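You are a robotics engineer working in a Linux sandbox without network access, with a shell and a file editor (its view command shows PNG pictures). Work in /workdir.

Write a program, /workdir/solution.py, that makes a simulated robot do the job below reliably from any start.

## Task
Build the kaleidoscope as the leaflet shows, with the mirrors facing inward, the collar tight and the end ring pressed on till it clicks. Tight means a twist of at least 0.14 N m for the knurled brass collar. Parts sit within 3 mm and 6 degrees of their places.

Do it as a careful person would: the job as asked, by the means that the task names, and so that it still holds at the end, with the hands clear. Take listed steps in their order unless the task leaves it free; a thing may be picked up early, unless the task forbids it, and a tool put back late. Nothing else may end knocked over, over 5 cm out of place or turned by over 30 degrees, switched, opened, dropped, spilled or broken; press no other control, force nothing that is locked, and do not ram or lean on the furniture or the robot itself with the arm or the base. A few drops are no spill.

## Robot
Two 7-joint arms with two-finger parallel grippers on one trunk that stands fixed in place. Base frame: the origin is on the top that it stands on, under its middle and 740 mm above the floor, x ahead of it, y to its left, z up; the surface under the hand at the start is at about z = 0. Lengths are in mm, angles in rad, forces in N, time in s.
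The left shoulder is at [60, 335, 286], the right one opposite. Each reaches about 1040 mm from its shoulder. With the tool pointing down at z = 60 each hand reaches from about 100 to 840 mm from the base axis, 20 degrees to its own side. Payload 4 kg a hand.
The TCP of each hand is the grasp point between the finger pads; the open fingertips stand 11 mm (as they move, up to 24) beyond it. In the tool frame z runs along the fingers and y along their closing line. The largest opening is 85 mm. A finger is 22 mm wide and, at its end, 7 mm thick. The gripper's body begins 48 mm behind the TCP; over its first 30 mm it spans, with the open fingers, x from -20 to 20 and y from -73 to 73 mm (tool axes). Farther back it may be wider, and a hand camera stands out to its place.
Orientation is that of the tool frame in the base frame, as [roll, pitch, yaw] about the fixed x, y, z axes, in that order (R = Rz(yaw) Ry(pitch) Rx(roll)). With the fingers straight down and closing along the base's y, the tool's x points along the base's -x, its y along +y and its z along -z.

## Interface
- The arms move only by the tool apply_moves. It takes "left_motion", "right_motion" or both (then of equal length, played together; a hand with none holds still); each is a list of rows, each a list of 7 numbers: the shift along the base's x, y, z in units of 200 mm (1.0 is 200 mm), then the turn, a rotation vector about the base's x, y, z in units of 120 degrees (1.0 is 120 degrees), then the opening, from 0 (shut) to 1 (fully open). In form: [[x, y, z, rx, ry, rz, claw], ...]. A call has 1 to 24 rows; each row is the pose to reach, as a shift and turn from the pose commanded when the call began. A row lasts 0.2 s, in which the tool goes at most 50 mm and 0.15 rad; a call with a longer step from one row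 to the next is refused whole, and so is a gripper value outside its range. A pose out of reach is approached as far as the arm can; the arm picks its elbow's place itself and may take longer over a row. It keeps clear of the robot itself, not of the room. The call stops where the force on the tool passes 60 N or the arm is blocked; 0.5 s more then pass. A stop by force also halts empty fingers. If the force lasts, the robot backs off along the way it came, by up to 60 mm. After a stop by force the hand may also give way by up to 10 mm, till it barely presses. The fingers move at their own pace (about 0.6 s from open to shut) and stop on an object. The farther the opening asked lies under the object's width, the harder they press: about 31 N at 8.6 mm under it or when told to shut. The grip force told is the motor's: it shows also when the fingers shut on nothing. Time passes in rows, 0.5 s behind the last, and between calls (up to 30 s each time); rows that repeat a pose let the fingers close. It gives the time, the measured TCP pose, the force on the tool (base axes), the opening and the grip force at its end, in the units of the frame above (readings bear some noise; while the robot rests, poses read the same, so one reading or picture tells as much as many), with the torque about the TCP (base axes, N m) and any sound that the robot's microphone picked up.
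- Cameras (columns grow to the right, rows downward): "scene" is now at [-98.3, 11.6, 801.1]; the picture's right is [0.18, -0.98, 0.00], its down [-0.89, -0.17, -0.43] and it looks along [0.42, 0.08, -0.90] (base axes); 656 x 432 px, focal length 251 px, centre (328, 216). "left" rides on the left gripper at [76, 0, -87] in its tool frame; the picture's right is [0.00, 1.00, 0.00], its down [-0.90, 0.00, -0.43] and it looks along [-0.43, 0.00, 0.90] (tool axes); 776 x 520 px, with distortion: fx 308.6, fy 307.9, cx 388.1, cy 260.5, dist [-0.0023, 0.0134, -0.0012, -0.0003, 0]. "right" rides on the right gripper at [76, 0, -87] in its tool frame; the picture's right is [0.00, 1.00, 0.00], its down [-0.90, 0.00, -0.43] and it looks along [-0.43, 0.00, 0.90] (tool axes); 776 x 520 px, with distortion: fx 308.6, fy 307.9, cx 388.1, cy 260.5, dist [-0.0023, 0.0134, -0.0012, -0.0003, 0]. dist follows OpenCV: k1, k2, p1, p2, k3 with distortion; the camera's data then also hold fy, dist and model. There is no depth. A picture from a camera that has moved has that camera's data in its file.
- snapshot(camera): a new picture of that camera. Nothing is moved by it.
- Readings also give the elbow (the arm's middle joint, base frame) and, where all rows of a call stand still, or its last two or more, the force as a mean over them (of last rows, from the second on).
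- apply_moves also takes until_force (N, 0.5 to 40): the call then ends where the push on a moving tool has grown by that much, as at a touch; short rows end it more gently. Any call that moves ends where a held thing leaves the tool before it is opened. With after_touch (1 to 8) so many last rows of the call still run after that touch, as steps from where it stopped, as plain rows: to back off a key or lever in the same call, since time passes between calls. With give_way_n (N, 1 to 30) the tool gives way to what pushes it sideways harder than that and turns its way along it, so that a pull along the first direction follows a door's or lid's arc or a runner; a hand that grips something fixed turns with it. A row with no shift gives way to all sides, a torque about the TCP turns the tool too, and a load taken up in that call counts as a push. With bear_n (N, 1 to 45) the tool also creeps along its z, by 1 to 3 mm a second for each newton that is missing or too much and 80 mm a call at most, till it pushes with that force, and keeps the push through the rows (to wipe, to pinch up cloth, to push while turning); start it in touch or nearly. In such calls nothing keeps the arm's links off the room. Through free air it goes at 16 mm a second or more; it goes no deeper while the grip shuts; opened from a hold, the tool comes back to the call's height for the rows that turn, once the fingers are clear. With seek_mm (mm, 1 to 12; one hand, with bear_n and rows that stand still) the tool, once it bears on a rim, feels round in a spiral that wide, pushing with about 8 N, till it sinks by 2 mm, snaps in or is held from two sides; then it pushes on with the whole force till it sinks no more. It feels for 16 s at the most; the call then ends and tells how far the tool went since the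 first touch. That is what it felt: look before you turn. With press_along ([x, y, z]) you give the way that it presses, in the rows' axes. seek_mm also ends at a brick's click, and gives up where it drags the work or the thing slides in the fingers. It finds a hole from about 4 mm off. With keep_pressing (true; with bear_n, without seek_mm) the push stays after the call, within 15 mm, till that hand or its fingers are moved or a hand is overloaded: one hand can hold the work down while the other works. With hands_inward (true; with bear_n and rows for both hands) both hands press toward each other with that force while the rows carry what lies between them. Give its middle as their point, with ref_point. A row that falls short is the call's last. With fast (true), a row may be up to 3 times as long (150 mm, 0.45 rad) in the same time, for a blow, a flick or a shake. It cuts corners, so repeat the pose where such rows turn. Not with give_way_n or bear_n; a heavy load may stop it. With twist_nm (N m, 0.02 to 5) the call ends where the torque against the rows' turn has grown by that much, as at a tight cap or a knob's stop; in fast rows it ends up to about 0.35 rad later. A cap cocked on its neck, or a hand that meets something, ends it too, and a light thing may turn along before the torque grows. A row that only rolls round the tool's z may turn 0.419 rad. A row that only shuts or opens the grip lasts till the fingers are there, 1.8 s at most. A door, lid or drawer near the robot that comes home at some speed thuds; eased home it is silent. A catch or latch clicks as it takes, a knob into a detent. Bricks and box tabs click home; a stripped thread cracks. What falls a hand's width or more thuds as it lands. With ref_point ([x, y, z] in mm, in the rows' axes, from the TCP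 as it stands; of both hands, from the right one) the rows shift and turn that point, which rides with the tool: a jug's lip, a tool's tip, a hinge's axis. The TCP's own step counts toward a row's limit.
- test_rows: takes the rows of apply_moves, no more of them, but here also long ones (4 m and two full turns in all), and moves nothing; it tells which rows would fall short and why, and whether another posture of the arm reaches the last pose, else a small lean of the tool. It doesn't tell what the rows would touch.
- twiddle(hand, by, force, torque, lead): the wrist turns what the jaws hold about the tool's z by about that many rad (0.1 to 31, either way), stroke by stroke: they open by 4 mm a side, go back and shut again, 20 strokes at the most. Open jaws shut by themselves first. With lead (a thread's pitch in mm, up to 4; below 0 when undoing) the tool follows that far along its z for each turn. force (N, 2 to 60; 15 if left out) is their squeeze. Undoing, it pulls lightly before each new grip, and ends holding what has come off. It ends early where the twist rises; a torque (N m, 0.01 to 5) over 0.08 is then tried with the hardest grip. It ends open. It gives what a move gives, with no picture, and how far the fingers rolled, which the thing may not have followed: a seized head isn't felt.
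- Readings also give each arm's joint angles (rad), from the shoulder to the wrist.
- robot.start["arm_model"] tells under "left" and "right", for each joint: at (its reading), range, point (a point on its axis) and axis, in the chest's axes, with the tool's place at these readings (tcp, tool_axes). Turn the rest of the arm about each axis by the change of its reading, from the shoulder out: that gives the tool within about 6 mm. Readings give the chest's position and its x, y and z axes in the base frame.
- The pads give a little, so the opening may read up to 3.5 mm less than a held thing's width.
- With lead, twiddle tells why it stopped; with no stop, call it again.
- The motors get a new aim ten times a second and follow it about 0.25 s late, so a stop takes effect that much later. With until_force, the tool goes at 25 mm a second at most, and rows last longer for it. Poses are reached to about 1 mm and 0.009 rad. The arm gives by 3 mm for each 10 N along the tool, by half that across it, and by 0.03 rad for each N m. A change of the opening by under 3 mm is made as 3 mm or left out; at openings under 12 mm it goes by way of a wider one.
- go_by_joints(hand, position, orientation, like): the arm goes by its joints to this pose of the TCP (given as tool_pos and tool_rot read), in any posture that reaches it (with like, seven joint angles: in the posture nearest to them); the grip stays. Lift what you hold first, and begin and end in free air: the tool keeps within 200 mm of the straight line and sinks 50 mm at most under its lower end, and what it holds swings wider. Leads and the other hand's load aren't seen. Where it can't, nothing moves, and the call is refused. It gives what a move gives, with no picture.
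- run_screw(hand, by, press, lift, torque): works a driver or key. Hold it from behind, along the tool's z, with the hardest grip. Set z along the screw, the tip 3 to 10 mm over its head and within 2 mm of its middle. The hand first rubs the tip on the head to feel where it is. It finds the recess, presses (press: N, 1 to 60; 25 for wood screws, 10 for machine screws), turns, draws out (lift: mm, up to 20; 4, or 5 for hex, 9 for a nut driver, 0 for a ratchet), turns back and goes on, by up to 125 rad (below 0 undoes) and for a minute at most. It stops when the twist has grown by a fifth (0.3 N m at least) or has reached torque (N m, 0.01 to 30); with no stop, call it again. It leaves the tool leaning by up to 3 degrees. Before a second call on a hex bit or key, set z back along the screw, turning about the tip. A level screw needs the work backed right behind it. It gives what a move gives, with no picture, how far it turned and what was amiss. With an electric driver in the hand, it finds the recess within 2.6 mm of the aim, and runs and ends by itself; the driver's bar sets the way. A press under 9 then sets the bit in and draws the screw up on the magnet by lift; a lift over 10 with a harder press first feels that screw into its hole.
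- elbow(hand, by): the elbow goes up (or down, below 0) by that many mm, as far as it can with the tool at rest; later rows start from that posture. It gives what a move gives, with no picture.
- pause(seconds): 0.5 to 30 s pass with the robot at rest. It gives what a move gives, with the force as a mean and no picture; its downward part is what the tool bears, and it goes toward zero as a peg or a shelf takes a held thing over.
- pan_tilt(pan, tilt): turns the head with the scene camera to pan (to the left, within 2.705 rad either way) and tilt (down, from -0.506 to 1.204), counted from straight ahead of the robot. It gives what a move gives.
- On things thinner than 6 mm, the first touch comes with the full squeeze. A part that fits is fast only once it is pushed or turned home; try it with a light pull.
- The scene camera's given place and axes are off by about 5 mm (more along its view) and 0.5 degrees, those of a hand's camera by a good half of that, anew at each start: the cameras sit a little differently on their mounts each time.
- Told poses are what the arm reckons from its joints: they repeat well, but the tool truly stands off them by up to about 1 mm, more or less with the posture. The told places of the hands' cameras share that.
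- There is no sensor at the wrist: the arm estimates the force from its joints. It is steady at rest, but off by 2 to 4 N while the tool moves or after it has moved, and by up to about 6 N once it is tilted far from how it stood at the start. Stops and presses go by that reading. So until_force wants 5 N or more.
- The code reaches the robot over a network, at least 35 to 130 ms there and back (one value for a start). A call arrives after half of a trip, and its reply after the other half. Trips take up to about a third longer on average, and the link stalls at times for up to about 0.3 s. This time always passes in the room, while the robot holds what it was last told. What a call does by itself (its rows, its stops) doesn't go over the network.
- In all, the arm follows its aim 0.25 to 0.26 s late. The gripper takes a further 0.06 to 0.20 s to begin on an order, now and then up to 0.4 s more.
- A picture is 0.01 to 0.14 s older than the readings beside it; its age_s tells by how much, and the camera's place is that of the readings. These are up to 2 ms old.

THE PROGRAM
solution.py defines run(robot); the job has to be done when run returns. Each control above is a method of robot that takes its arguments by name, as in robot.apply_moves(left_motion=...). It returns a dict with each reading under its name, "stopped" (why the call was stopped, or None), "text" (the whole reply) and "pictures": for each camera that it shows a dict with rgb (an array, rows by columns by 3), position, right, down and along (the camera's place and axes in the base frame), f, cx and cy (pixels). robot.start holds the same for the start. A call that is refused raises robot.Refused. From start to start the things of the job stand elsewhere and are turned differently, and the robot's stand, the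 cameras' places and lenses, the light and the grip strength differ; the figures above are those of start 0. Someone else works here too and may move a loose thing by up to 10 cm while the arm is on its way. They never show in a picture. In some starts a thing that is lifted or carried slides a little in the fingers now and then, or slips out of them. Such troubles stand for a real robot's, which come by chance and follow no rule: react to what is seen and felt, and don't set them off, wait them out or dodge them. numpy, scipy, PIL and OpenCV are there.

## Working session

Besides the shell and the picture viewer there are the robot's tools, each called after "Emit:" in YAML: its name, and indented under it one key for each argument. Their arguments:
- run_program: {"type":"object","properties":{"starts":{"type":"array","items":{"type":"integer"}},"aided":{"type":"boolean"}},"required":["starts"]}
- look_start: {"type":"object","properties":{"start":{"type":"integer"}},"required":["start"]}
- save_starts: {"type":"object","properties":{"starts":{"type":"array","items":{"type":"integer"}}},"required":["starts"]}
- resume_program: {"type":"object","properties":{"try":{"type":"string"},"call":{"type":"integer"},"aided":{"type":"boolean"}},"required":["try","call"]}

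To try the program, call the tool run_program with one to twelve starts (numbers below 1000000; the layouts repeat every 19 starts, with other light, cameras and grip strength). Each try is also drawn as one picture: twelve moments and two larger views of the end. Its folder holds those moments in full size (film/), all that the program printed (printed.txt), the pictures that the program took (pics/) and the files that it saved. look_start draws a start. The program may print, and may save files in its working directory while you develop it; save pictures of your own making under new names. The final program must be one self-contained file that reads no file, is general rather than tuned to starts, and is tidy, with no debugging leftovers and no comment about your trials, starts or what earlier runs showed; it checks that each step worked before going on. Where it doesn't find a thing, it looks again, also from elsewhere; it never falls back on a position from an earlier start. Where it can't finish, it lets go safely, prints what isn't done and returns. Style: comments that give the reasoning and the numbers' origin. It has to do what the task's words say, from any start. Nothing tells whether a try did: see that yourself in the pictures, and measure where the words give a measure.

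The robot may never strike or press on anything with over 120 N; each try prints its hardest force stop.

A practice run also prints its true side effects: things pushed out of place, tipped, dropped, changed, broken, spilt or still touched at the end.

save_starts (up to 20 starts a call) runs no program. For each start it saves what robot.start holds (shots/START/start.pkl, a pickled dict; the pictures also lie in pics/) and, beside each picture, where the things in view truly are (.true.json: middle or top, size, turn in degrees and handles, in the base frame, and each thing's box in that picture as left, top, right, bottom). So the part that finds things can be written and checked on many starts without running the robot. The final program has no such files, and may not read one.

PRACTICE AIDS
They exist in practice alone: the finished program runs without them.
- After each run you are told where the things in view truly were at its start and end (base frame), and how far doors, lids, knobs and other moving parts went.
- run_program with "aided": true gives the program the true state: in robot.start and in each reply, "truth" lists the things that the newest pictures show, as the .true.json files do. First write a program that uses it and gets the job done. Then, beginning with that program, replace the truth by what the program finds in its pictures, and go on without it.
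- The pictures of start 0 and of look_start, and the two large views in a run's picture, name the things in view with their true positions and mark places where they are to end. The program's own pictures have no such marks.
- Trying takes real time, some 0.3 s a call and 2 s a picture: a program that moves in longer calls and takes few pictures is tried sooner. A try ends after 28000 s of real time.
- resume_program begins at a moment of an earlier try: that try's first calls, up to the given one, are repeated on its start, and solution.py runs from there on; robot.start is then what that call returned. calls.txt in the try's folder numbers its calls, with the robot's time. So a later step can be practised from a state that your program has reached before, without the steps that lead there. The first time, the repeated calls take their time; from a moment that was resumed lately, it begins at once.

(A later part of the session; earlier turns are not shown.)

Emit:
run_program:
  starts: [5,3,15,34]

```text
start 5: the program ran to its end; ended at 437 s after 240 calls; force stops 0; side effects: none; picture: runs/027_start5/film.png
truly, at the start (base frame, mm): mirror strip middle [424.0, 474.0, 81.0], turned -135.0 degrees; mirror strip middle [378.0, 428.0, 81.0], turned -135.0 degrees; mirror strip middle [332.0, 382.0, 81.0], turned -135.0 degrees; clear round pane middle [180.0, 223.0, 40.0], turned -45.0 degrees; glass chip dish middle [113.0, 156.0, 28.0], turned -45.0 degrees; frosted round pane middle [244.0, 159.0, 40.0], turned -45.0 degrees; knurled brass collar middle [453.0, 354.0, 35.0], turned -45.0 degrees; red end ring middle [177.0, 92.0, 32.0], turned -45.0 degrees; kaleidoscope leaflet middle [440.0, 55.0, 133.0], turned -144.0 degrees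; kaleidoscope barrel middle [276.0, 290.0, 81.0], turned -135.0 degrees
truly, at the end (base frame, mm): mirror strip middle [273.0, 279.0, 93.0], turned 165.0 degrees; clear round pane middle [276.0, 290.0, 159.0], turned 89.0 degrees; glass chip dish middle [275.0, 291.0, 169.0], turned 76.0 degrees; frosted round pane middle [274.0, 291.0, 177.0], turned 1.0 degrees; knurled brass collar middle [276.0, 290.0, 150.0], turned -59.0 degrees; red end ring middle [177.0, 92.0, 32.0], turned -45.0 degrees; kaleidoscope barrel middle [276.0, 290.0, 81.0], turned -134.0 degrees; kaleidoscope leaflet middle [440.0, 55.0, 133.0], turned -144.0 degrees; kaleidoscope work board middle [300.0, 265.0, 24.0], turned -135.0 degrees
F [1.7, -1.8, -1.1] w 57.2
#210 L t398 n2 [252.7 253.2 230.3] az-120.3 tl-0.2 roll82 q7 -79 sw1  F [0.0, 0.8, -2.1] w 57.2
#211 snap left
    fit_round [274.17 292.75 175.  ] q1.00 g0.43 d [-1.05  1.49] 
    fit_held q0.88 d [-1.68 -0.62  1.37] tilt 0.0 
#212 L t399 n2 [275.5 293.3 217.4] az-119.8 tl0.2 roll70 q7 -69 sw-1  F [-2.3, -0.6, 1.5] w 57.2
    settle #218 err [0.2  0.2  0.19] 
#219 L t409 n24 uf8 [275.5 293.9 203.1] az-120.0 tl0.3 roll69 q7 -68 sw-1  F [0.4, 0.3, 2.7] w 57.2 TOUCH
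#220 L t409 n1 [274.6 294.7 227.8] az-120.0 tl0.3 roll69 q7 -68 sw-1  F [1.2, -1.2, -1.7] w 57.2
#221 L t411 n2 [254.7 252.3 230.6] az-120.0 tl-0.2 roll82 q7 -80 sw1  F [-0.5, 0.8, 0.6] w 57.2
#222 snap left
    fit_round [274.09 292.84 175.  ] q1.00 g0.48 d [-1.13  1.59] 
    fit_held q0.89 d [-1.41 -0.84  1.38] tilt -0.2 
#223 L t413 n2 [273.1 293.1 217.5] az-120.0 tl-0.2 roll70 q7 -70 sw-1  F [0.4, -1.8, 1.0] w 57.2
    settle #224 err [-0.23  0.11 -0.01] 
#225 L t417 n24 uf8 [275.8 292.8 202.2] az-120.1 tl-0.1 roll70 q7 -69 sw-1  F [0.4, -1.3, -0.1] w 57.2 TOUCH
#226 L t418 n1 [275.  292.7 227.6] az-120.1 tl-0.1 roll70 q7 -69 sw-1  F [0.7, -0.1, -1.8] w 57.2
#227 L t418 n2 [252.8 253.7 230.1] az-120.1 tl-0.1 roll82 q7 -79 sw1  F [0.4, -0.6, 1.0] w 57.2
#228 snap left
    fit_round [274.24 292.24 175.  ] q1.00 g0.51 d [-0.98  0.98] 
    fit_held q0.88 d [-1.03 -0.47  1.54] tilt -1.7 
#229 L t420 n2 [275.1 293.7 217. ] az-120.0 tl0.1 roll69 q7 -69 sw-1  F [0.1, -0.9, -0.8] w 57.2
    settle #231 err [0.17 0.21 0.29] 
#232 L t425 n24 uf8 [274.8 292.7 201.4] az-120.1 tl0.2 roll70 q7 -69 sw-1  F [-0.9, -2.5, 3.5] w 57.2 TOUCH
#233 L t426 n1 [273.7 293.1 226.6] az-120.1 tl0.2 roll69 q7 -69 sw-1  F [1.9, 0.5, -1.4] w 57.2
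Stopped at end ring: it does not go on to the barrel. Not done: end ring.
#234 L t426 n1 [274.  293.1 229.6] az-120.1 tl0.2 roll69 q7 -69 sw-1  F [0.9, -0.6, -2.9] w 57.2
#235 L t428 n3 [274.1 293.4 290.2] az-120.1 tl0.2 roll69 q7 -68 sw-0  F [-0.6, -1.8, -1.6] w 57.2
#236 L t430 n8 [176.9  91.9  91.7] az-179.6 tl0.3 roll64 q7 -83 sw-10  F [-1.2, -0.7, -1.0] w 57.2
#237 L t433 n9 uf5 [177.2  92.2  47.3] az-179.5 tl0.3 roll64 q7 -90 sw-8  F [-0.5, -0.5, 1.2] w 57.2 TOUCH
#238 L t434 n1 [177.2  92.2  47.2] az-179.5 tl0.7 roll64 q7 -89 sw-9  F [0.0, -1.0, 1.3] w 71.2
#239 L t436 n7 [176.5  92.9 230.3] az-179.8 tl0.6 roll63 q7 -63 sw-1  F [-0.2, -1.3, -0.7] w 71.2
#240 L t437 n2 [177.1  92.8 289.9] az-179.8 tl0.6 roll63 q7 -59 sw2  F [0.1, -0.5, -1.1] w 71.2

start 3: the program ran to its end; ended at 404 s after 202 calls; force stops 0; side effects: none; picture: runs/027_start3/film.png
truly, at the start (base frame, mm): mirror strip middle [424.0, 403.0, 81.0], turned -135.0 degrees; mirror strip middle [378.0, 357.0, 81.0], turned -135.0 degrees; mirror strip middle [332.0, 311.0, 81.0], turned -135.0 degrees; clear round pane middle [180.0, 152.0, 40.0], turned -45.0 degrees; glass chip dish middle [113.0, 85.0, 28.0], turned -45.0 degrees; frosted round pane middle [244.0, 88.0, 40.0], turned -45.0 degrees; knurled brass collar middle [453.0, 283.0, 35.0], turned -45.0 degrees; red end ring middle [177.0, 21.0, 32.0], turned -45.0 degrees; kaleidoscope leaflet middle [503.0, 54.0, 133.0], turned -130.0 degrees; kaleidoscope barrel middle [276.0, 219.0, 81.0], turned -135.0 degrees
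truly, at the end (base frame, mm): mirror strip middle [273.0, 208.0, 93.0], turned 166.0 degrees; clear round pane middle [275.0, 219.0, 159.0], turned 48.0 degrees; glass chip dish middle [276.0, 219.0, 169.0], turned 14.0 degrees; frosted round pane middle [276.0, 219.0, 177.0], turned -17.0 degrees; knurled brass collar middle [276.0, 219.0, 150.0], turned -74.0 degrees; red end ring middle [276.0, 219.0, 172.0], turned 2.0 degrees; kaleidoscope barrel middle [276.0, 219.0, 81.0], turned -134.0 degrees; kaleidoscope work board middle [301.0, 195.0, 24.0], turned -135.0 degrees; kaleidoscope leaflet middle [503.0, 54.0, 133.0], turned -130.0 degrees
 54.4
#172 snap left
    fit_round [276.99 221.42 175.  ] q1.00 g0.45 d [0.1  0.47] 
=== step 9 after call 172
    plan_part end ring cost 2 left tilt 0 pick 555 put 600 
#173 L t361 n6 [177.6  22.5  90.9] az-165.3 tl0.2 roll84 q7 -103 sw-12  F [-0.6, 2.6, -0.3] w 73.1
#174 snap left
    spot end ring [177.47  22.01  20.  ] q0.94 g0.03 board [  70.06 -210.01   20.  ] 
#175 L t364 n9 uf6 [178.2  21.7  46.4] az-165.2 tl0.2 roll84 q7 -107 sw-11  F [-3.3, 1.5, 1.1] w 73.1
    settle #175 err [-0.58  0.48 -0.14] 
#176 L t366 n1 [178.2  21.8  46.5] az-165.2 tl0.2 roll84 q7 -107 sw-11  F [-4.6, 1.2, 0.3] w 56.9
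#177 L t367 n3 [177.6  21.4  92. ] az-165.2 tl0.2 roll84 q7 -102 sw-11  F [-1.5, -0.4, 0.5] w 56.9
#178 L t371 n11 [255.2 181.8 230. ] az-119.9 tl-0.2 roll98 q7 -111 sw-13  F [-0.8, 2.0, -0.9] w 56.9
#179 snap left
    fit_round [276.85 221.34 175.  ] q1.00 g0.40 d [0.27 1.36] 
    fit_held q0.89 d [-0.68 -0.24  0.56] tilt 0.4 
#180 L t372 n2 [276.7 221.9 217.6] az-120.1 tl0.4 roll86 q7 -107 sw-19  F [-2.4, 1.1, -0.5] w 56.9
    settle #188 err [-0.21 -0.15  0.2 ] 
#189 L t387 n24 uf8 [276.6 220.9 187.7] az-120.0 tl-0.1 roll87 q7 -110 sw-19  F [-1.1, 0.9, 2.6] w 56.9 TOUCH
    land_part bottom 161.2 (landing 161.3) 
#190 L t389 n1 [277.2 222.3 187.8] az-120.0 tl-0.1 roll86 q7 -110 sw-19  F [-1.0, 0.8, 2.6] w 67.0
#191 L t390 n1 [277.1 221.9 215.8] az-120.0 tl-0.2 roll87 q7 -105 sw-17  F [-1.0, 0.4, -1.2] w 67.0
#192 L t391 n1 [276.6 221.9 216.6] az-120.0 tl0.2 roll86 q7 -105 sw-17  F [-0.7, -0.4, -0.8] w 44.6
    settle #194 err [ 0.1   0.34 -0.75] 
#195 L t395 n11 uf5 [277.3 221.3 206.5] az-120.0 tl0.2 roll86 q7 -105 sw-17  F [-2.1, 0.4, 1.1] w 44.6 TOUCH
#196 L t399 n10 [279.7 219.8 204. ] az-120.3 tl0.1 roll86 q7 -105 sw-17  F [-3.6, 2.3, 29.5] w 46.8 heard: snap
#197 L t400 n3 [277.1 222.1 211. ] az-120.3 tl0.1 roll86 q7 -104 sw-16  F [-0.6, 1.5, 0.7] w 45.4 stopped in row 3 (left hand): the held thing left the tool; the commanded pose is now the measured one
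#198 L t401 n1 [277.6 222.1 236.8] az-120.3 tl0.1 roll86 q7 -104 sw-17  F [-2.0, 2.6, -0.3] w 45.4
#199 L t402 n2 [250.9 196.1 245.6] az-135.2 tl-0.2 roll80 q7 -100 sw-19  F [0.7, 1.1, 0.1] w 45.4
#200 snap left
    fit_round [276.61 220.09 160.  ] q0.98 g0.04 d [-0.24 -1.25] 
The kaleidoscope is built.
#201 L t403 n1 [251.1 196.2 245.5] az-135.1 tl-0.0 roll80 q7 -100 sw-19  F [0.7, 1.1, 0.3] w 45.4
#202 L t404 n2 [251.1 196.1 290.4] az-135.1 tl-0.0 roll80 q7 -103 sw-24  F [-1.3, 1.2, 1.8] w 45.4

start 15: the program ran to its end; ended at 526 s after 276 calls; force stops 0; side effects: none; picture: runs/027_start15/film.png
truly, at the start (base frame, mm): mirror strip middle [165.0, -65.0, 81.0], turned -90.0 degrees; mirror strip middle [165.0, -130.0, 81.0], turned -90.0 degrees; mirror strip middle [165.0, -195.0, 81.0], turned -90.0 degrees; glass chip dish middle [170.0, -510.0, 28.0], turned 0.0 degrees; frosted round pane middle [260.0, -415.0, 40.0], turned 0.0 degrees; knurled brass collar middle [270.0, -130.0, 35.0], turned 0.0 degrees; red end ring middle [260.0, -510.0, 32.0], turned 0.0 degrees; kaleidoscope leaflet middle [487.0, -376.0, 133.0], turned -91.0 degrees; kaleidoscope barrel middle [190.0, -300.0, 81.0], turned -90.0 degrees; kaleidoscope work board middle [225.0, -300.0, 24.0], turned -90.0 degrees
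truly, at the end (base frame, mm): mirror strip middle [179.0, -300.0, 93.0], turned 90.0 degrees; mirror strip middle [196.0, -310.0, 93.0], turned -149.0 degrees; mirror strip middle [196.0, -290.0, 93.0], turned -29.0 degrees; clear round pane middle [191.0, -300.0, 159.0], turned 44.0 degrees; glass chip dish middle [190.0, -300.0, 169.0], turned 1.0 degrees; frosted round pane middle [190.0, -300.0, 177.0], turned 123.0 degrees; knurled brass collar middle [190.0, -300.0, 150.0], turned -178.0 degrees; red end ring middle [190.0, -300.0, 172.0], turned 75.0 degrees; kaleidoscope barrel middle [190.0, -300.0, 81.0], turned -89.0 degrees; kaleidoscope work board middle [225.0, -300.0, 24.0], turned -90.0 degrees; kaleidoscope leaflet middle [487.0, -376.0, 133.0], turned -91.0 degrees; checked cloth middle [293.0, 225.0, 21.0], its own corners [[407.0, 249.0, 1.0], [330.0, 149.0, 1.0], [250.0, 213.0, 31.0], [277.0, 357.0, 1.0]], 27% lying open
2 err [-0.1   0.24 -0.2 ] 
#253 R t496 n24 uf8 [ 190.1 -299.   201.6] az-44.9 tl0.1 roll121 q7 122 sw1 [ 13. -17.  -0. 141.   0.  56.] F [0.7, 0.5, -0.5] w 56.8 TOUCH
#254 R t497 n1 [ 190.6 -298.1  226.9] az-44.9 tl0.1 roll121 q7 122 sw1 [ 13. -20.  -1. 137.   0.  63.] F [0.6, 0.9, -0.5] w 56.8
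#255 R t498 n2 [ 222.2 -331.6  230.6] az-44.9 tl-0.2 roll136 q7 131 sw5 [ 11. -16.   9. 134.   3.  61.] F [-0.3, 1.7, -0.7] w 56.8
#256 snap right
    fit_round [ 190.47 -299.53  175.  ] q1.00 g0.38 d [-0.31  0.17] 
    fit_held q0.82 d [0.28 0.61 0.79] tilt -0.1 
#257 R t499 n2 [ 190.1 -298.4  218. ] az-44.9 tl-0.0 roll121 q7 122 sw1 [ 14. -19.   1. 139.   0.  60.] F [0.9, 0.3, 0.0] w 56.8
    settle #263 err [-0.01 -0.23 -0.3 ] 
#264 R t512 n24 uf8 [ 190.  -299.4  187.4] az-44.9 tl-0.1 roll122 q7 122 sw1 [ 14. -16.   1. 144.   0.  52.] F [0.1, 1.1, 1.6] w 56.8 TOUCH
    land_part bottom 160.6 (landing 161.3) [1.0s]
#265 R t513 n1 [ 190.  -299.4  187.4] az-44.9 tl-0.1 roll122 q7 122 sw1 [ 14. -16.   1. 144.   0.  52.] F [0.4, 0.8, 0.6] w 66.9
#266 R t514 n1 [ 188.9 -299.2  215.3] az-44.9 tl-0.0 roll122 q7 122 sw1 [ 14. -19.   1. 140.   0.  60.] F [-0.3, 1.1, -0.2] w 66.9
#267 R t515 n1 [ 191.1 -299.9  216.3] az-44.9 tl-0.1 roll122 q7 122 sw2 [ 14. -19.   1. 139.   0.  60.] F [-0.7, 1.2, 0.1] w 44.8
    settle #268 err [ 0.31 -0.13  0.05] 
#269 R t518 n11 uf5 [ 190.7 -299.3  206.5] az-44.9 tl-0.0 roll122 q7 122 sw1 [ 14. -18.   1. 141.   0.  57.] F [-0.1, 0.3, 1.5] w 44.8 TOUCH
#270 R t522 n10 [ 191.5 -298.7  204.6] az-45.1 tl0.2 roll121 q7 121 sw1 [ 14. -18.   1. 141.   0.  56.] F [-2.7, 2.7, 23.8] w 44.1 heard: snap
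#271 R t523 n3 [ 190.  -299.7  210.9] az-45.0 tl0.1 roll122 q7 121 sw1 [ 15. -19.   1. 140.   1.  58.] F [0.4, 1.2, 0.1] w 44.8 stopped in row 3 (right hand): the held thing left the tool; the commanded pose is now the measured one
#272 R t523 n1 [ 190.2 -299.4  236.1] az-45.0 tl0.2 roll121 q7 121 sw2 [ 15. -21.   1. 136.   1.  65.] F [0.8, 2.0, -1.1] w 44.8
#273 R t524 n2 [ 208.8 -331.1  246.3] az-60.2 tl-0.2 roll121 q7 116 sw5 [  9. -20.   7. 133.   2.  66.] F [0.0, 1.4, -0.6] w 44.8
#274 snap right
    fit_round [ 190.65 -299.61  160.  ] q0.98 g-0.03 d [ 0.19 -0.08] 
The kaleidoscope is built.
#275 R t525 n1 [ 208.6 -330.9  246.2] az-60.0 tl-0.0 roll120 q7 116 sw5 [  9. -20.   7. 133.   2.  66.] F [0.0, 1.4, -0.6] w 44.8
#276 R t526 n2 [ 207.8 -330.   290. ] az-60.0 tl-0.0 roll120 q7 116 sw6 [ 10. -23.   6. 126.   2.  76.] F [0.5, 1.1, -0.1] w 44.8

start 34: the program ran to its end; ended at 542 s after 264 calls; force stops 0; side effects: none; picture: runs/027_start34/film.png
truly, at the start (base frame, mm): mirror strip middle [165.0, -65.0, 81.0], turned -90.0 degrees; mirror strip middle [165.0, -130.0, 81.0], turned -90.0 degrees; mirror strip middle [165.0, -195.0, 81.0], turned -90.0 degrees; frosted round pane middle [260.0, -415.0, 40.0], turned 0.0 degrees; knurled brass collar middle [270.0, -130.0, 35.0], turned 0.0 degrees; red end ring middle [260.0, -510.0, 32.0], turned 0.0 degrees; kaleidoscope leaflet middle [487.0, -376.0, 133.0], turned -91.0 degrees; checked cloth middle [293.0, 225.0, 21.0], its own corners [[407.0, 249.0, 1.0], [330.0, 149.0, 1.0], [250.0, 213.0, 31.0], [277.0, 357.0, 1.0]], 27% lying open
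truly, at the end (base frame, mm): mirror strip middle [178.0, -299.0, 93.0], turned 90.0 degrees; mirror strip middle [196.0, -309.0, 93.0], turned -150.0 degrees; mirror strip middle [195.0, -290.0, 93.0], turned -30.0 degrees; clear round pane middle [190.0, -300.0, 159.0], turned 44.0 degrees; glass chip dish middle [189.0, -300.0, 169.0], turned 0.0 degrees; frosted round pane middle [189.0, -299.0, 177.0], turned 136.0 degrees; knurled brass collar middle [190.0, -300.0, 150.0], turned 179.0 degrees; red end ring middle [190.0, -300.0, 172.0], turned 77.0 degrees; kaleidoscope barrel middle [190.0, -300.0, 81.0], turned -90.0 degrees; kaleidoscope work board middle [225.0, -300.0, 24.0], turned -90.0 degrees; checked cloth middle [293.0, 225.0, 21.0], its own corners [[407.0, 249.0, 1.0], [330.0, 149.0, 1.0], [250.0, 213.0, 31.0], [277.0, 357.0, 1.0]], 27% lying open; kaleidoscope leaflet middle [487.0, -376.0, 133.0], turned -91.0 degrees
   5.  52.] F [1.5, -1.5, 2.5] w 56.3 TOUCH
    land_part bottom 160.9 (landing 161.3) [0.6s]
#246 R t511 n1 [ 187.8 -298.7  188. ] az-45.1 tl0.1 roll121 q7 113 sw8 [ 31. -17.  13. 144.   5.  52.] F [1.2, 0.4, 1.1] w 66.8
#247 R t512 n1 [ 187.4 -298.8  216.1] az-45.1 tl0.1 roll121 q7 112 sw9 [ 31. -21.  11. 140.   5.  60.] F [1.2, 0.0, -0.1] w 66.8
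#248 R t513 n1 [ 187.8 -297.5  216. ] az-45.1 tl0.1 roll120 q7 112 sw9 [ 31. -21.  11. 140.   5.  60.] F [1.3, -0.2, 0.2] w 44.8
    settle #249 err [-0.16  0.14  0.15] 
#250 R t516 n11 uf5 [ 187.2 -297.6  206.3] az-45.1 tl0.1 roll120 q7 112 sw8 [ 31. -20.  12. 141.   5.  58.] F [0.4, -0.6, 2.0] w 44.8 TOUCH
#251 R t520 n10 [ 189.  -296.7  204.2] az-45.2 tl0.2 roll120 q7 112 sw8 [ 31. -19.  12. 142.   5.  57.] F [-1.3, 0.2, 20.4] w 45.1 heard: snap
#252 R t521 n3 [ 187.6 -297.9  210.9] az-45.2 tl0.2 roll120 q7 112 sw8 [ 31. -20.  11. 141.   5.  59.] F [1.1, -0.6, -0.3] w 45.1 stopped in row 3 (right hand): the held thing left the tool; the commanded pose is now the measured one
#253 R t522 n1 [ 187.1 -298.3  235.5] az-45.3 tl0.2 roll120 q7 111 sw9 [ 31. -22.  10. 137.   5.  65.] F [0.9, 0.5, -0.5] w 45.1
#254 R t523 n2 [ 206.1 -328.6  247.4] az-59.8 tl-0.1 roll120 q7 107 sw13 [ 26. -21.  16. 134.   6.  67.] F [0.5, -0.3, 0.8] w 45.1
#255 snap right
    fit_round [ 189.   -298.95  160.  ] q0.97 g-0.02 d [ 1.4  -1.06] 
#256 R t527 n18 [ 167.7 -304.   263.3] az-165.2 tl11.9 roll1 q7 6 sw-4 [  1. -16.  -9. 129.  -1.  79.] F [0.8, 0.7, 0.5] w 45.1
#257 snap right
    fit_round [ 189.08 -299.12  160.  ] q1.00 g0.01 d [ 1.47 -1.23] 
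#258 R t532 n17 [ 197.3 -331.9  246.1] az-74.8 tl-0.1 roll106 q7 92 sw14 [ 25. -23.  16. 134.   6.  68.] F [-0.4, 0.3, 0.8] w 45.1
#259 snap right
    fit_round [ 189.17 -299.01  160.  ] q0.95 g-0.02 d [ 1.56 -1.12] 
#260 R t537 n22 [ 181.5 -277.   305.3] az-219.2 tl0.1 roll-63 q7 -32 sw-30 [-26. -29. -23. 124. -11.  83.] F [0.2, -0.4, 0.0] w 45.1
#261 R t539 n7 [ 178.  -263.4  246.8] az-255.0 tl0.1 roll-104 q7 -58 sw-43 [-42. -33. -34. 133. -18.  75.] F [0.1, 0.0, 1.0] w 45.1
#262 snap right
    fit_round [ 188.97 -299.25  160.  ] q0.96 g0.03 d [ 1.37 -1.36] 
Stopped at end ring: it does not lie in its place. Not done: end ring.
#263 R t540 n1 [ 178.3 -263.3  246.4] az-254.9 tl0.0 roll-104 q7 -58 sw-43 [-42. -33. -34. 133. -18.  75.] F [0.0, 0.3, 0.6] w 45.1
#264 R t542 n2 [ 178.  -263.3  290.2] az-254.8 tl-0.1 roll-104 q7 -58 sw-46 [-41. -34. -30. 126. -17.  84.] F [0.9, 0.4, 0.9] w 45.1
```

```bash
cd /workdir && sed -n '/=== step 5/,$p' runs/027_start5/printed.txt | cut -c1-170
```

```text
=== step 5 after call 91
    plan_part collar cost 0 left tilt 0 pick 540 put 525 
#92 L t136 n8 [451.5 355.7  90.7] az-180.2 tl0.4 roll-4 q7 40 sw25  F [1.1, 1.8, -1.3] w 72.4
#93 snap left
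    spot collar [451.36 354.7   20.  ] q0.98 g0.07 board [ 79.6  169.45  20.  ] 
#94 L t139 n9 uf6 [451.6 354.4  45.6] az-180.2 tl0.4 roll-4 q7 45 sw25  F [-1.7, -0.1, 0.4] w 72.4
    settle #94 err [-0.17  0.3  -0.16] 
#95 L t140 n1 [451.6 354.3  45.6] az-180.2 tl0.4 roll-4 q7 45 sw25  F [-0.6, 0.2, 1.0] w 56.0
#96 L t141 n3 [451.2 354.2  91.3] az-180.2 tl0.4 roll-4 q7 40 sw25  F [-1.3, -0.8, -2.8] w 56.0
#97 L t144 n9 [232.  303.2 204.5] az-194.6 tl-0.3 roll-6 q7 -13 sw-17  F [1.1, 0.7, -2.1] w 56.0
#98 snap left
    fit_round [275.06 290.68 142.  ] q0.94 g0.06 d [-0.16 -0.58] 
    fit_held q0.85 d [-0.48 -0.64  1.17] tilt 0.0 
#99 L t145 n2 [275.4 289.8 191.7] az-195.1 tl0.3 roll-4 q7 -1 sw-5  F [-2.7, 0.0, -2.8] w 56.0
    settle #107 err [-0.24 -0.04 -0.5 ] 
#108 L t159 n24 uf8 [275.2 290.6 165.4] az-195.1 tl0.3 roll-5 q7 6 sw-0  F [0.4, 0.8, 1.1] w 56.0 TOUCH
    land_part bottom 139.8 (landing 139.5) 
#109 L t160 n1 [275.1 290.6 165.4] az-195.6 tl0.3 roll-5 q7 6 sw-0  F [1.2, 0.7, -0.2] w 66.4
#110 L t163 n11 [275.6 291.1 165. ] az-120.2 tl-0.1 roll70 q7 -69 sw-1  F [-1.1, -1.5, -0.8] w 70.5
#111 L t172 twiddle [275.4 289.7 164.2] az89.7 tl-0.0 roll-80 q7 81 sw-0 [ 48.   0.  39. 138.  -0.  42.] F [-0.8, -1.9, -0.2] w 69.9 fingers rolled: 2.618 strokes: 2
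#112 L t176 n20 [274.4 290.4 164.9] az-120.2 tl0.3 roll70 q7 -69 sw-1  F [-0.8, -1.6, 0.0] w 69.9
#113 L t185 twiddle [275.6 290.5 164.2] az89.9 tl-0.0 roll-80 q7 81 sw-0 [ 38.   1.  29. 137.  -1.  43.] F [0.4, 0.8, -1.3] w 70.5 fingers rolled: 2.618 strokes: 2
#114 L t190 n20 [274.9 290.8 164. ] az-120.5 tl-0.1 roll70 q7 -69 sw-1  F [0.3, 1.6, -0.4] w 70.5
#115 L t198 twiddle [275.3 290.  163.4] az89.4 tl-0.1 roll-80 q7 81 sw-1 [ 31.   1.  22. 137.  -1.  42.] F [0.0, 1.2, 0.7] w 69.9 fingers rolled: 2.618 strokes: 2
#116 L t203 n21 [274.7 290.8 163.8] az-120.4 tl-0.1 roll70 q7 -69 sw-1  F [-1.5, -0.4, 1.0] w 69.9
#117 L t212 twiddle [275.3 290.2 163.3] az89.7 tl0.2 roll-79 q7 80 sw-1 [ 25.   1.  15. 137.   0.  42.] F [-0.6, 0.0, 0.6] w 69.9 fingers rolled: 2.618 strokes: 2
#118 L t216 n20 [275.6 291.2 162.9] az-120.5 tl0.1 roll70 q7 -69 sw-1  F [-0.3, 0.0, 0.2] w 69.9
#119 L t225 twiddle [275.  289.6 162.6] az89.4 tl-0.1 roll-80 q7 81 sw-1 [ 21.   1.  11. 137.  -0.  42.] F [1.2, -1.3, 1.6] w 70.5 fingers rolled: 2.618 strokes: 2
#120 L t230 n21 [274.6 290.7 161.8] az-120.0 tl0.1 roll70 q7 -69 sw-1  F [0.8, 0.5, 1.7] w 70.5
#121 L t238 twiddle [275.2 290.1 161.2] az89.8 tl-0.0 roll-80 q7 81 sw-1 [ 16.   2.   6. 137.  -0.  42.] F [-0.2, -2.3, 0.2] w 69.9 fingers rolled: 2.618 strokes: 2
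#122 L t243 n20 [275.  290.9 161.7] az-120.5 tl-0.1 roll70 q7 -69 sw-1  F [0.8, 0.7, -0.2] w 69.9
#123 L t252 twiddle [274.7 290.1 161.3] az89.7 tl-0.1 roll-80 q7 81 sw-1 [ 14.   1.   4. 137.  -0.  41.] F [0.1, 0.1, 0.6] w 69.9 fingers rolled: 2.618 strokes: 2
#124 L t256 n20 [275.3 290.6 160.5] az-120.4 tl0.2 roll70 q7 -69 sw-1  F [-0.3, -0.5, 0.8] w 69.9
#125 L t268 twiddle [275.3 290.2 160.5] az-151.3 tl0.1 roll39 q7 -38 sw-1 [ 15.   1.   5. 137.  -0.  41.] F [-0.1, 0.0, 0.1] w 70.5 fingers rolled: 0.367 strokes: 2 stopp
#126 L t270 n5 [275.5 290.5 160.3] az-120.2 tl0.1 roll70 q7 -69 sw-1  F [0.6, -1.3, 0.5] w 70.5
#127 L t282 twiddle [275.4 290.3 160.5] az-129.0 tl0.2 roll61 q7 -61 sw-1 [ 15.   1.   5. 137.  -0.  41.] F [-0.8, 1.7, -0.3] w 70.5 fingers rolled: 0.035 strokes: 2 stop
#128 L t282 n1 [274.8 289.8 185.8] az-128.9 tl0.1 roll62 q7 -61 sw-1  F [-1.3, 0.0, -0.4] w 70.5
#129 L t284 n2 [249.3 266.  227.5] az-135.0 tl-0.1 roll64 q7 -63 sw-1  F [1.9, 0.3, -0.1] w 70.5
#130 snap left
    fit_round [275.   291.29 135.  ] q0.88 g0.01 d [-0.06  0.61] 
=== step 6 after call 130
    plan_part clear pane cost 24 left tilt 20 pick 480 put 615 [0.7s]
#131 L t289 n18 [180.7 223.9 106.3] az-240.2 tl20.5 roll-11 q7 3 sw-4  F [-0.6, 0.2, 1.7] w 60.5
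#132 snap left
    spot clear pane [179.53 224.07  38.  ] q0.76 g0.30 board [ -20.09 -115.18   38.  ] 
#133 L t291 n10 uf6 [179.4 223.3  60.8] az-240.2 tl20.3 roll-11 q7 -0 sw-4  F [0.3, -0.2, 1.9] w 60.5
    settle #133 err [-0.12  0.53 -0.14] 
#134 L t293 n1 [179.7 223.4  61.1] az-240.2 tl20.3 roll-11 q7 -0 sw-4  F [0.2, -0.4, 2.1] w 43.6
#135 L t294 n3 [179.5 223.4 105.9] az-240.2 tl20.2 roll-11 q7 3 sw-4  F [-0.4, 1.0, -1.3] w 43.6
#136 L t299 n22 [264.1 247.9 214.1] az-105.1 tl20.0 roll70 q7 -58 sw-2  F [-1.3, 1.2, -0.8] w 43.6
#137 snap left
    fit_round [274.94 291.38 135.  ] q1.00 g0.16 d [-0.28  0.13] 
    fit_held q0.90 d [-2.2  -0.93  1.42] tilt 0.5 
#138 L t300 n2 [274.7 292.6 201.8] az-104.8 tl20.0 roll60 q7 -46 sw0  F [-1.3, -0.2, -0.1] w 43.6
    settle #142 err [ 0.02  0.13 -0.2 ] 
#143 L t307 n11 uf8 [275.1 292.1 188.9] az-104.8 tl19.9 roll60 q7 -44 sw1  F [0.0, -1.2, 3.3] w 43.6 TOUCH
    land_part bottom 165.8 (landing 166.5) 
#144 L t308 n1 [275.1 292.1 188.8] az-104.8 tl19.9 roll60 q7 -44 sw1  F [0.3, -1.3, 2.4] w 54.0
#145 L t309 n1 [274.9 292.2 214.3] az-104.8 tl19.9 roll60 q7 -49 sw-1  F [1.1, 1.3, -1.7] w 54.0
#146 L t311 n5 [249.7 265.1 227.7] az-135.2 tl-0.2 roll64 q7 -64 sw-1  F [1.4, 0.9, 0.4] w 54.0
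#147 snap left
    fit_round [275.04 291.09 157.3 ] q0.97 g0.12 d [ 0.09 -0.29] 
=== step 7 after call 147
    plan_part chip dish cost 17 left tilt 15 pick 495 put 615 
#148 L t314 n13 [110.  159.1  94.2] az-225.1 tl15.3 roll20 q7 -23 sw-7  F [-0.6, -1.1, 0.5] w 67.2
#149 snap left
    spot chip dish [113.33 156.6   20.  ] q0.74 g0.17 board [ -19.14 -209.7    20.  ] 
#150 L t317 n9 uf6 [112.4 158.   49.3] az-224.9 tl15.4 roll19 q7 -25 sw-8  F [0.3, -1.2, 2.3] w 67.2
    settle #150 err [-0.5  -0.3  -0.24] 
#151 L t318 n1 [112.4 157.9  49.4] az-224.9 tl15.3 roll19 q7 -25 sw-9  F [0.2, -1.3, 2.7] w 50.4
#152 L t320 n3 [112.  158.4  94.8] az-224.9 tl15.3 roll20 q7 -22 sw-8  F [-0.5, 0.3, -0.3] w 50.4
#153 L t324 n19 [264.  246.  219.1] az-105.3 tl15.1 roll76 q7 -67 sw-2  F [-0.2, -2.2, -0.6] w 50.4
#154 snap left
    fit_round [275.1  291.69 157.3 ] q0.99 g0.06 d [-0.12  0.43] 
    fit_held q0.66 d [-1.51 -0.65  0.89] tilt 0.4 
#155 L t325 n2 [274.3 289.8 206.2] az-104.9 tl15.2 roll66 q7 -56 sw-1  F [-0.3, 0.4, -0.5] w 50.4
    settle #156 err [0.06 0.2  0.11] 
#157 L t330 n16 uf8 [274.7 289.5 189.5] az-105.1 tl15.1 roll66 q7 -54 sw-1  F [-0.4, 2.4, 1.3] w 50.4 TOUCH
    land_part bottom 160.1 (landing 160.5) 
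#158 L t330 n1 [275.1 290.4 189.5] az-105.0 tl15.0 roll66 q7 -54 sw-1  F [1.2, 1.1, 0.5] w 60.5
#159 L t331 n1 [275.1 290.4 214.7] az-105.0 tl14.9 roll66 q7 -57 sw-2  F [-0.3, -1.1, -0.6] w 60.5
#160 L t333 n5 [249.  265.6 239.9] az-134.9 tl-0.3 roll64 q7 -64 sw-1  F [1.2, 1.3, 0.0] w 60.5
#161 snap left
    fit_round [275.36 291.88 160.5 ] q0.98 g0.23 d [0.26 0.2 ] 
=== step 8 after call 161
    plan_part frosted pane cost 1 left tilt 0 pick 555 put 600 
#162 L t335 n8 [243.3 160.9 103.9] az-165.3 tl0.4 roll57 q7 -64 sw-5  F [0.3, -2.9, 0.6] w 60.5
#163 snap left
    spot frosted pane [243.47 160.4   38.  ] q1.00 g0.18 board [  70.15 -114.94   38.  ] 
#164 L t338 n10 uf6 [244.  160.7  58. ] az-165.1 tl0.3 roll57 q7 -68 sw-4  F [-1.0, -1.0, 0.6] w 60.5
    settle #165 err [0.44 0.25 0.29] 
#166 L t341 n1 [243.2 160.   59.2] az-165.1 tl0.3 roll57 q7 -68 sw-4  F [1.6, 0.9, -0.1] w 43.6
#167 L t342 n3 [243.5 160.7 104.8] az-165.1 tl0.3 roll57 q7 -64 sw-5  F [0.0, -0.4, -1.9] w 43.6
#168 L t344 n9 [252.5 252.1 224.1] az-119.9 tl0.1 roll82 q7 -80 sw0  F [1.2, -2.6, -0.7] w 43.6
#169 snap left
    fit_round [275.26 291.36 160.5 ] q0.99 g0.20 d [0.05 0.11] 
    fit_held q1.00 d [ 0.04 -0.65  1.01] tilt -0.2 
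#170 L t346 n2 [275.3 290.8 211.3] az-120.0 tl-0.2 roll71 q7 -71 sw-1  F [-2.2, -1.5, 0.3] w 43.6
    settle #174 err [-0.14 -0.16 -0.1 ] 
#175 L t353 n11 uf8 [274.7 291.5 198.9] az-120.0 tl0.0 roll70 q7 -70 sw-1  F [-0.2, -0.8, 2.6] w 43.6 TOUCH
    land_part bottom 177.7 (landing 178.2) 
#176 L t354 n1 [274.8 291.5 198.8] az-120.0 tl0.0 roll70 q7 -70 sw-1  F [0.0, -0.9, 1.8] w 54.0
#177 L t355 n1 [274.8 291.3 224. ] az-120.1 tl0.0 roll70 q7 -70 sw-1  F [0.4, 0.7, -1.1] w 54.0
#178 L t356 n2 [249.8 265.9 241.9] az-135.2 tl-0.5 roll64 q7 -63 sw-0  F [2.4, 0.5, 0.3] w 54.0
#179 snap left
    fit_round [274.91 292.02 175.  ] q1.00 g0.53 d [-0.36  0.66] 
=== step 9 after call 179
    plan_part end ring cost 0 left tilt 0 pick 540 put 600 
#180 L t358 n6 [175.8  93.7  91.2] az-179.8 tl0.6 roll63 q7 -80 sw-9  F [0.8, 1.3, -0.6] w 73.2
#181 snap left
    spot end ring [176.    93.23  20.  ] q0.94 g0.17 board [  69.98 -210.15   20.  ] 
#182 L t361 n9 uf6 [176.9  92.8  46.4] az-179.8 tl0.6 roll63 q7 -85 sw-7  F [-0.3, -0.3, 1.7] w 73.2
    settle #182 err [-0.8   0.41 -0.14] 
#183 L t362 n1 [176.9  92.8  46.4] az-179.9 tl0.6 roll63 q7 -85 sw-7  F [-0.3, -0.1, 1.4] w 57.2
#184 L t363 n3 [177.   92.9  91.7] az-179.9 tl0.6 roll63 q7 -79 sw-9  F [-0.8, 0.1, -1.5] w 57.2
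#185 L t366 n12 [252.9 253.7 230.9] az-119.9 tl-0.3 roll82 q7 -80 sw1  F [-1.3, -1.2, 0.7] w 57.2
#186 snap left
    fit_round [274.77 291.92 175.  ] q1.00 g0.61 d [-0.44  0.66] 
    fit_held q0.86 d [-1.48 -0.59  1.27] tilt 1.0 
#187 L t368 n2 [275.1 292.2 216.8] az-119.9 tl-0.0 roll70 q7 -70 sw-1  F [-2.1, -0.6, 0.2] w 57.2
    settle #195 err [-0.24  0.2  -0.01] 
#196 L t381 n24 uf8 [275.2 291.9 190.6] az-120.1 tl0.3 roll70 q7 -69 sw-1  F [1.0, 0.4, 0.0] w 57.2 TOUCH
#197 L t382 n1 [275.1 292.7 216. ] az-120.1 tl0.1 roll70 q7 -69 sw-1  F [0.4, 0.8, -2.2] w 57.2
#198 L t383 n2 [253.2 252.6 229.8] az-120.1 tl-0.0 roll82 q7 -80 sw1  F [0.4, 0.9, -2.1] w 57.2
#199 snap left
    fit_round [274.44 292.58 175.  ] q1.00 g0.55 d [-0.78  1.32] 
    fit_held q0.89 d [-1.82 -1.23  1.63] tilt 0.5 
#200 L t384 n2 [274.7 293.9 217.3] az-120.0 tl0.2 roll69 q7 -69 sw-1  F [-0.2, -1.7, 0.8] w 57.2
    settle #201 err [0.15 0.01 0.29] 
#202 L t388 n24 uf8 [275.4 292.5 203.1] az-120.0 tl0.0 roll70 q7 -70 sw-1  F [0.7, -1.0, 0.8] w 57.2 TOUCH
#203 L t388 n1 [274.2 293.7 227.7] az-120.0 tl-0.1 roll70 q7 -70 sw-1  F [0.3, -0.4, -1.7] w 57.2
#204 L t389 n2 [253.2 251.8 230.1] az-119.9 tl0.0 roll82 q7 -80 sw1  F [2.5, 1.0, 0.7] w 57.2
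#205 snap left
    fit_round [274.66 292.2  175.  ] q1.00 g0.51 d [-0.56  0.95] 
    fit_held q0.88 d [-1.32 -0.88  1.21] tilt 0.4 
#206 L t391 n2 [275.6 293.8 217.5] az-119.9 tl0.1 roll70 q7 -69 sw-1  F [-0.2, -0.5, 1.7] w 57.2
    settle #207 err [0.24 0.04 0.09] 
#208 L t396 n24 uf8 [275.4 291.3 189.9] az-119.9 tl0.1 roll70 q7 -69 sw-1  F [0.3, -1.5, 2.8] w 57.2 TOUCH
#209 L t397 n1 [274.7 292.3 215.1] az-119.8 tl0.2 roll70 q7 -69 sw-1  F [1.7, -1.8, -1.1] w 57.2
#210 L t398 n2 [252.7 253.2 230.3] az-120.3 tl-0.2 roll82 q7 -79 sw1  F [0.0, 0.8, -2.1] w 57.2
#211 snap left
    fit_round [274.17 292.75 175.  ] q1.00 g0.43 d [-1.05  1.49] 
    fit_held q0.88 d [-1.68 -0.62  1.37] tilt 0.0 
#212 L t399 n2 [275.5 293.3 217.4] az-119.8 tl0.2 roll70 q7 -69 sw-1  F [-2.3, -0.6, 1.5] w 57.2
    settle #218 err [0.2  0.2  0.19] 
#219 L t409 n24 uf8 [275.5 293.9 203.1] az-120.0 tl0.3 roll69 q7 -68 sw-1  F [0.4, 0.3, 2.7] w 57.2 TOUCH
#220 L t409 n1 [274.6 294.7 227.8] az-120.0 tl0.3 roll69 q7 -68 sw-1  F [1.2, -1.2, -1.7] w 57.2
#221 L t411 n2 [254.7 252.3 230.6] az-120.0 tl-0.2 roll82 q7 -80 sw1  F [-0.5, 0.8, 0.6] w 57.2
#222 snap left
    fit_round [274.09 292.84 175.  ] q1.00 g0.48 d [-1.13  1.59] 
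    fit_held q0.89 d [-1.41 -0.84  1.38] tilt -0.2 
#223 L t413 n2 [273.1 293.1 217.5] az-120.0 tl-0.2 roll70 q7 -70 sw-1  F [0.4, -1.8, 1.0] w 57.2
    settle #224 err [-0.23  0.11 -0.01] 
#225 L t417 n24 uf8 [275.8 292.8 202.2] az-120.1 tl-0.1 roll70 q7 -69 sw-1  F [0.4, -1.3, -0.1] w 57.2 TOUCH
#226 L t418 n1 [275.  292.7 227.6] az-120.1 tl-0.1 roll70 q7 -69 sw-1  F [0.7, -0.1, -1.8] w 57.2
#227 L t418 n2 [252.8 253.7 230.1] az-120.1 tl-0.1 roll82 q7 -79 sw1  F [0.4, -0.6, 1.0] w 57.2
#228 snap left
    fit_round [274.24 292.24 175.  ] q1.00 g0.51 d [-0.98  0.98] 
    fit_held q0.88 d [-1.03 -0.47  1.54] tilt -1.7 
#229 L t420 n2 [275.1 293.7 217. ] az-120.0 tl0.1 roll69 q7 -69 sw-1  F [0.1, -0.9, -0.8] w 57.2
    settle #231 err [0.17 0.21 0.29] 
#232 L t425 n24 uf8 [274.8 292.7 201.4] az-120.1 tl0.2 roll70 q7 -69 sw-1  F [-0.9, -2.5, 3.5] w 57.2 TOUCH
#233 L t426 n1 [273.7 293.1 226.6] az-120.1 tl0.2 roll69 q7 -69 sw-1  F [1.9, 0.5, -1.4] w 57.2
Stopped at end ring: it does not go on to the barrel. Not done: end ring.
#234 L t426 n1 [274.  293.1 229.6] az-120.1 tl0.2 roll69 q7 -69 sw-1  F [0.9, -0.6, -2.9] w 57.2
#235 L t428 n3 [274.1 293.4 290.2] az-120.1 tl0.2 roll69 q7 -68 sw-0  F [-0.6, -1.8, -1.6] w 57.2
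#236 L t430 n8 [176.9  91.9  91.7] az-179.6 tl0.3 roll64 q7 -83 sw-10  F [-1.2, -0.7, -1.0] w 57.2
#237 L t433 n9 uf5 [177.2  92.2  47.3] az-179.5 tl0.3 roll64 q7 -90 sw-8  F [-0.5, -0.5, 1.2] w 57.2 TOUCH
#238 L t434 n1 [177.2  92.2  47.2] az-179.5 tl0.7 roll64 q7 -89 sw-9  F [0.0, -1.0, 1.3] w 71.2
#239 L t436 n7 [176.5  92.9 230.3] az-179.8 tl0.6 roll63 q7 -63 sw-1  F [-0.2, -1.3, -0.7] w 71.2
#240 L t437 n2 [177.1  92.8 289.9] az-179.8 tl0.6 roll63 q7 -59 sw2  F [0.1, -0.5, -1.1] w 71.2
```

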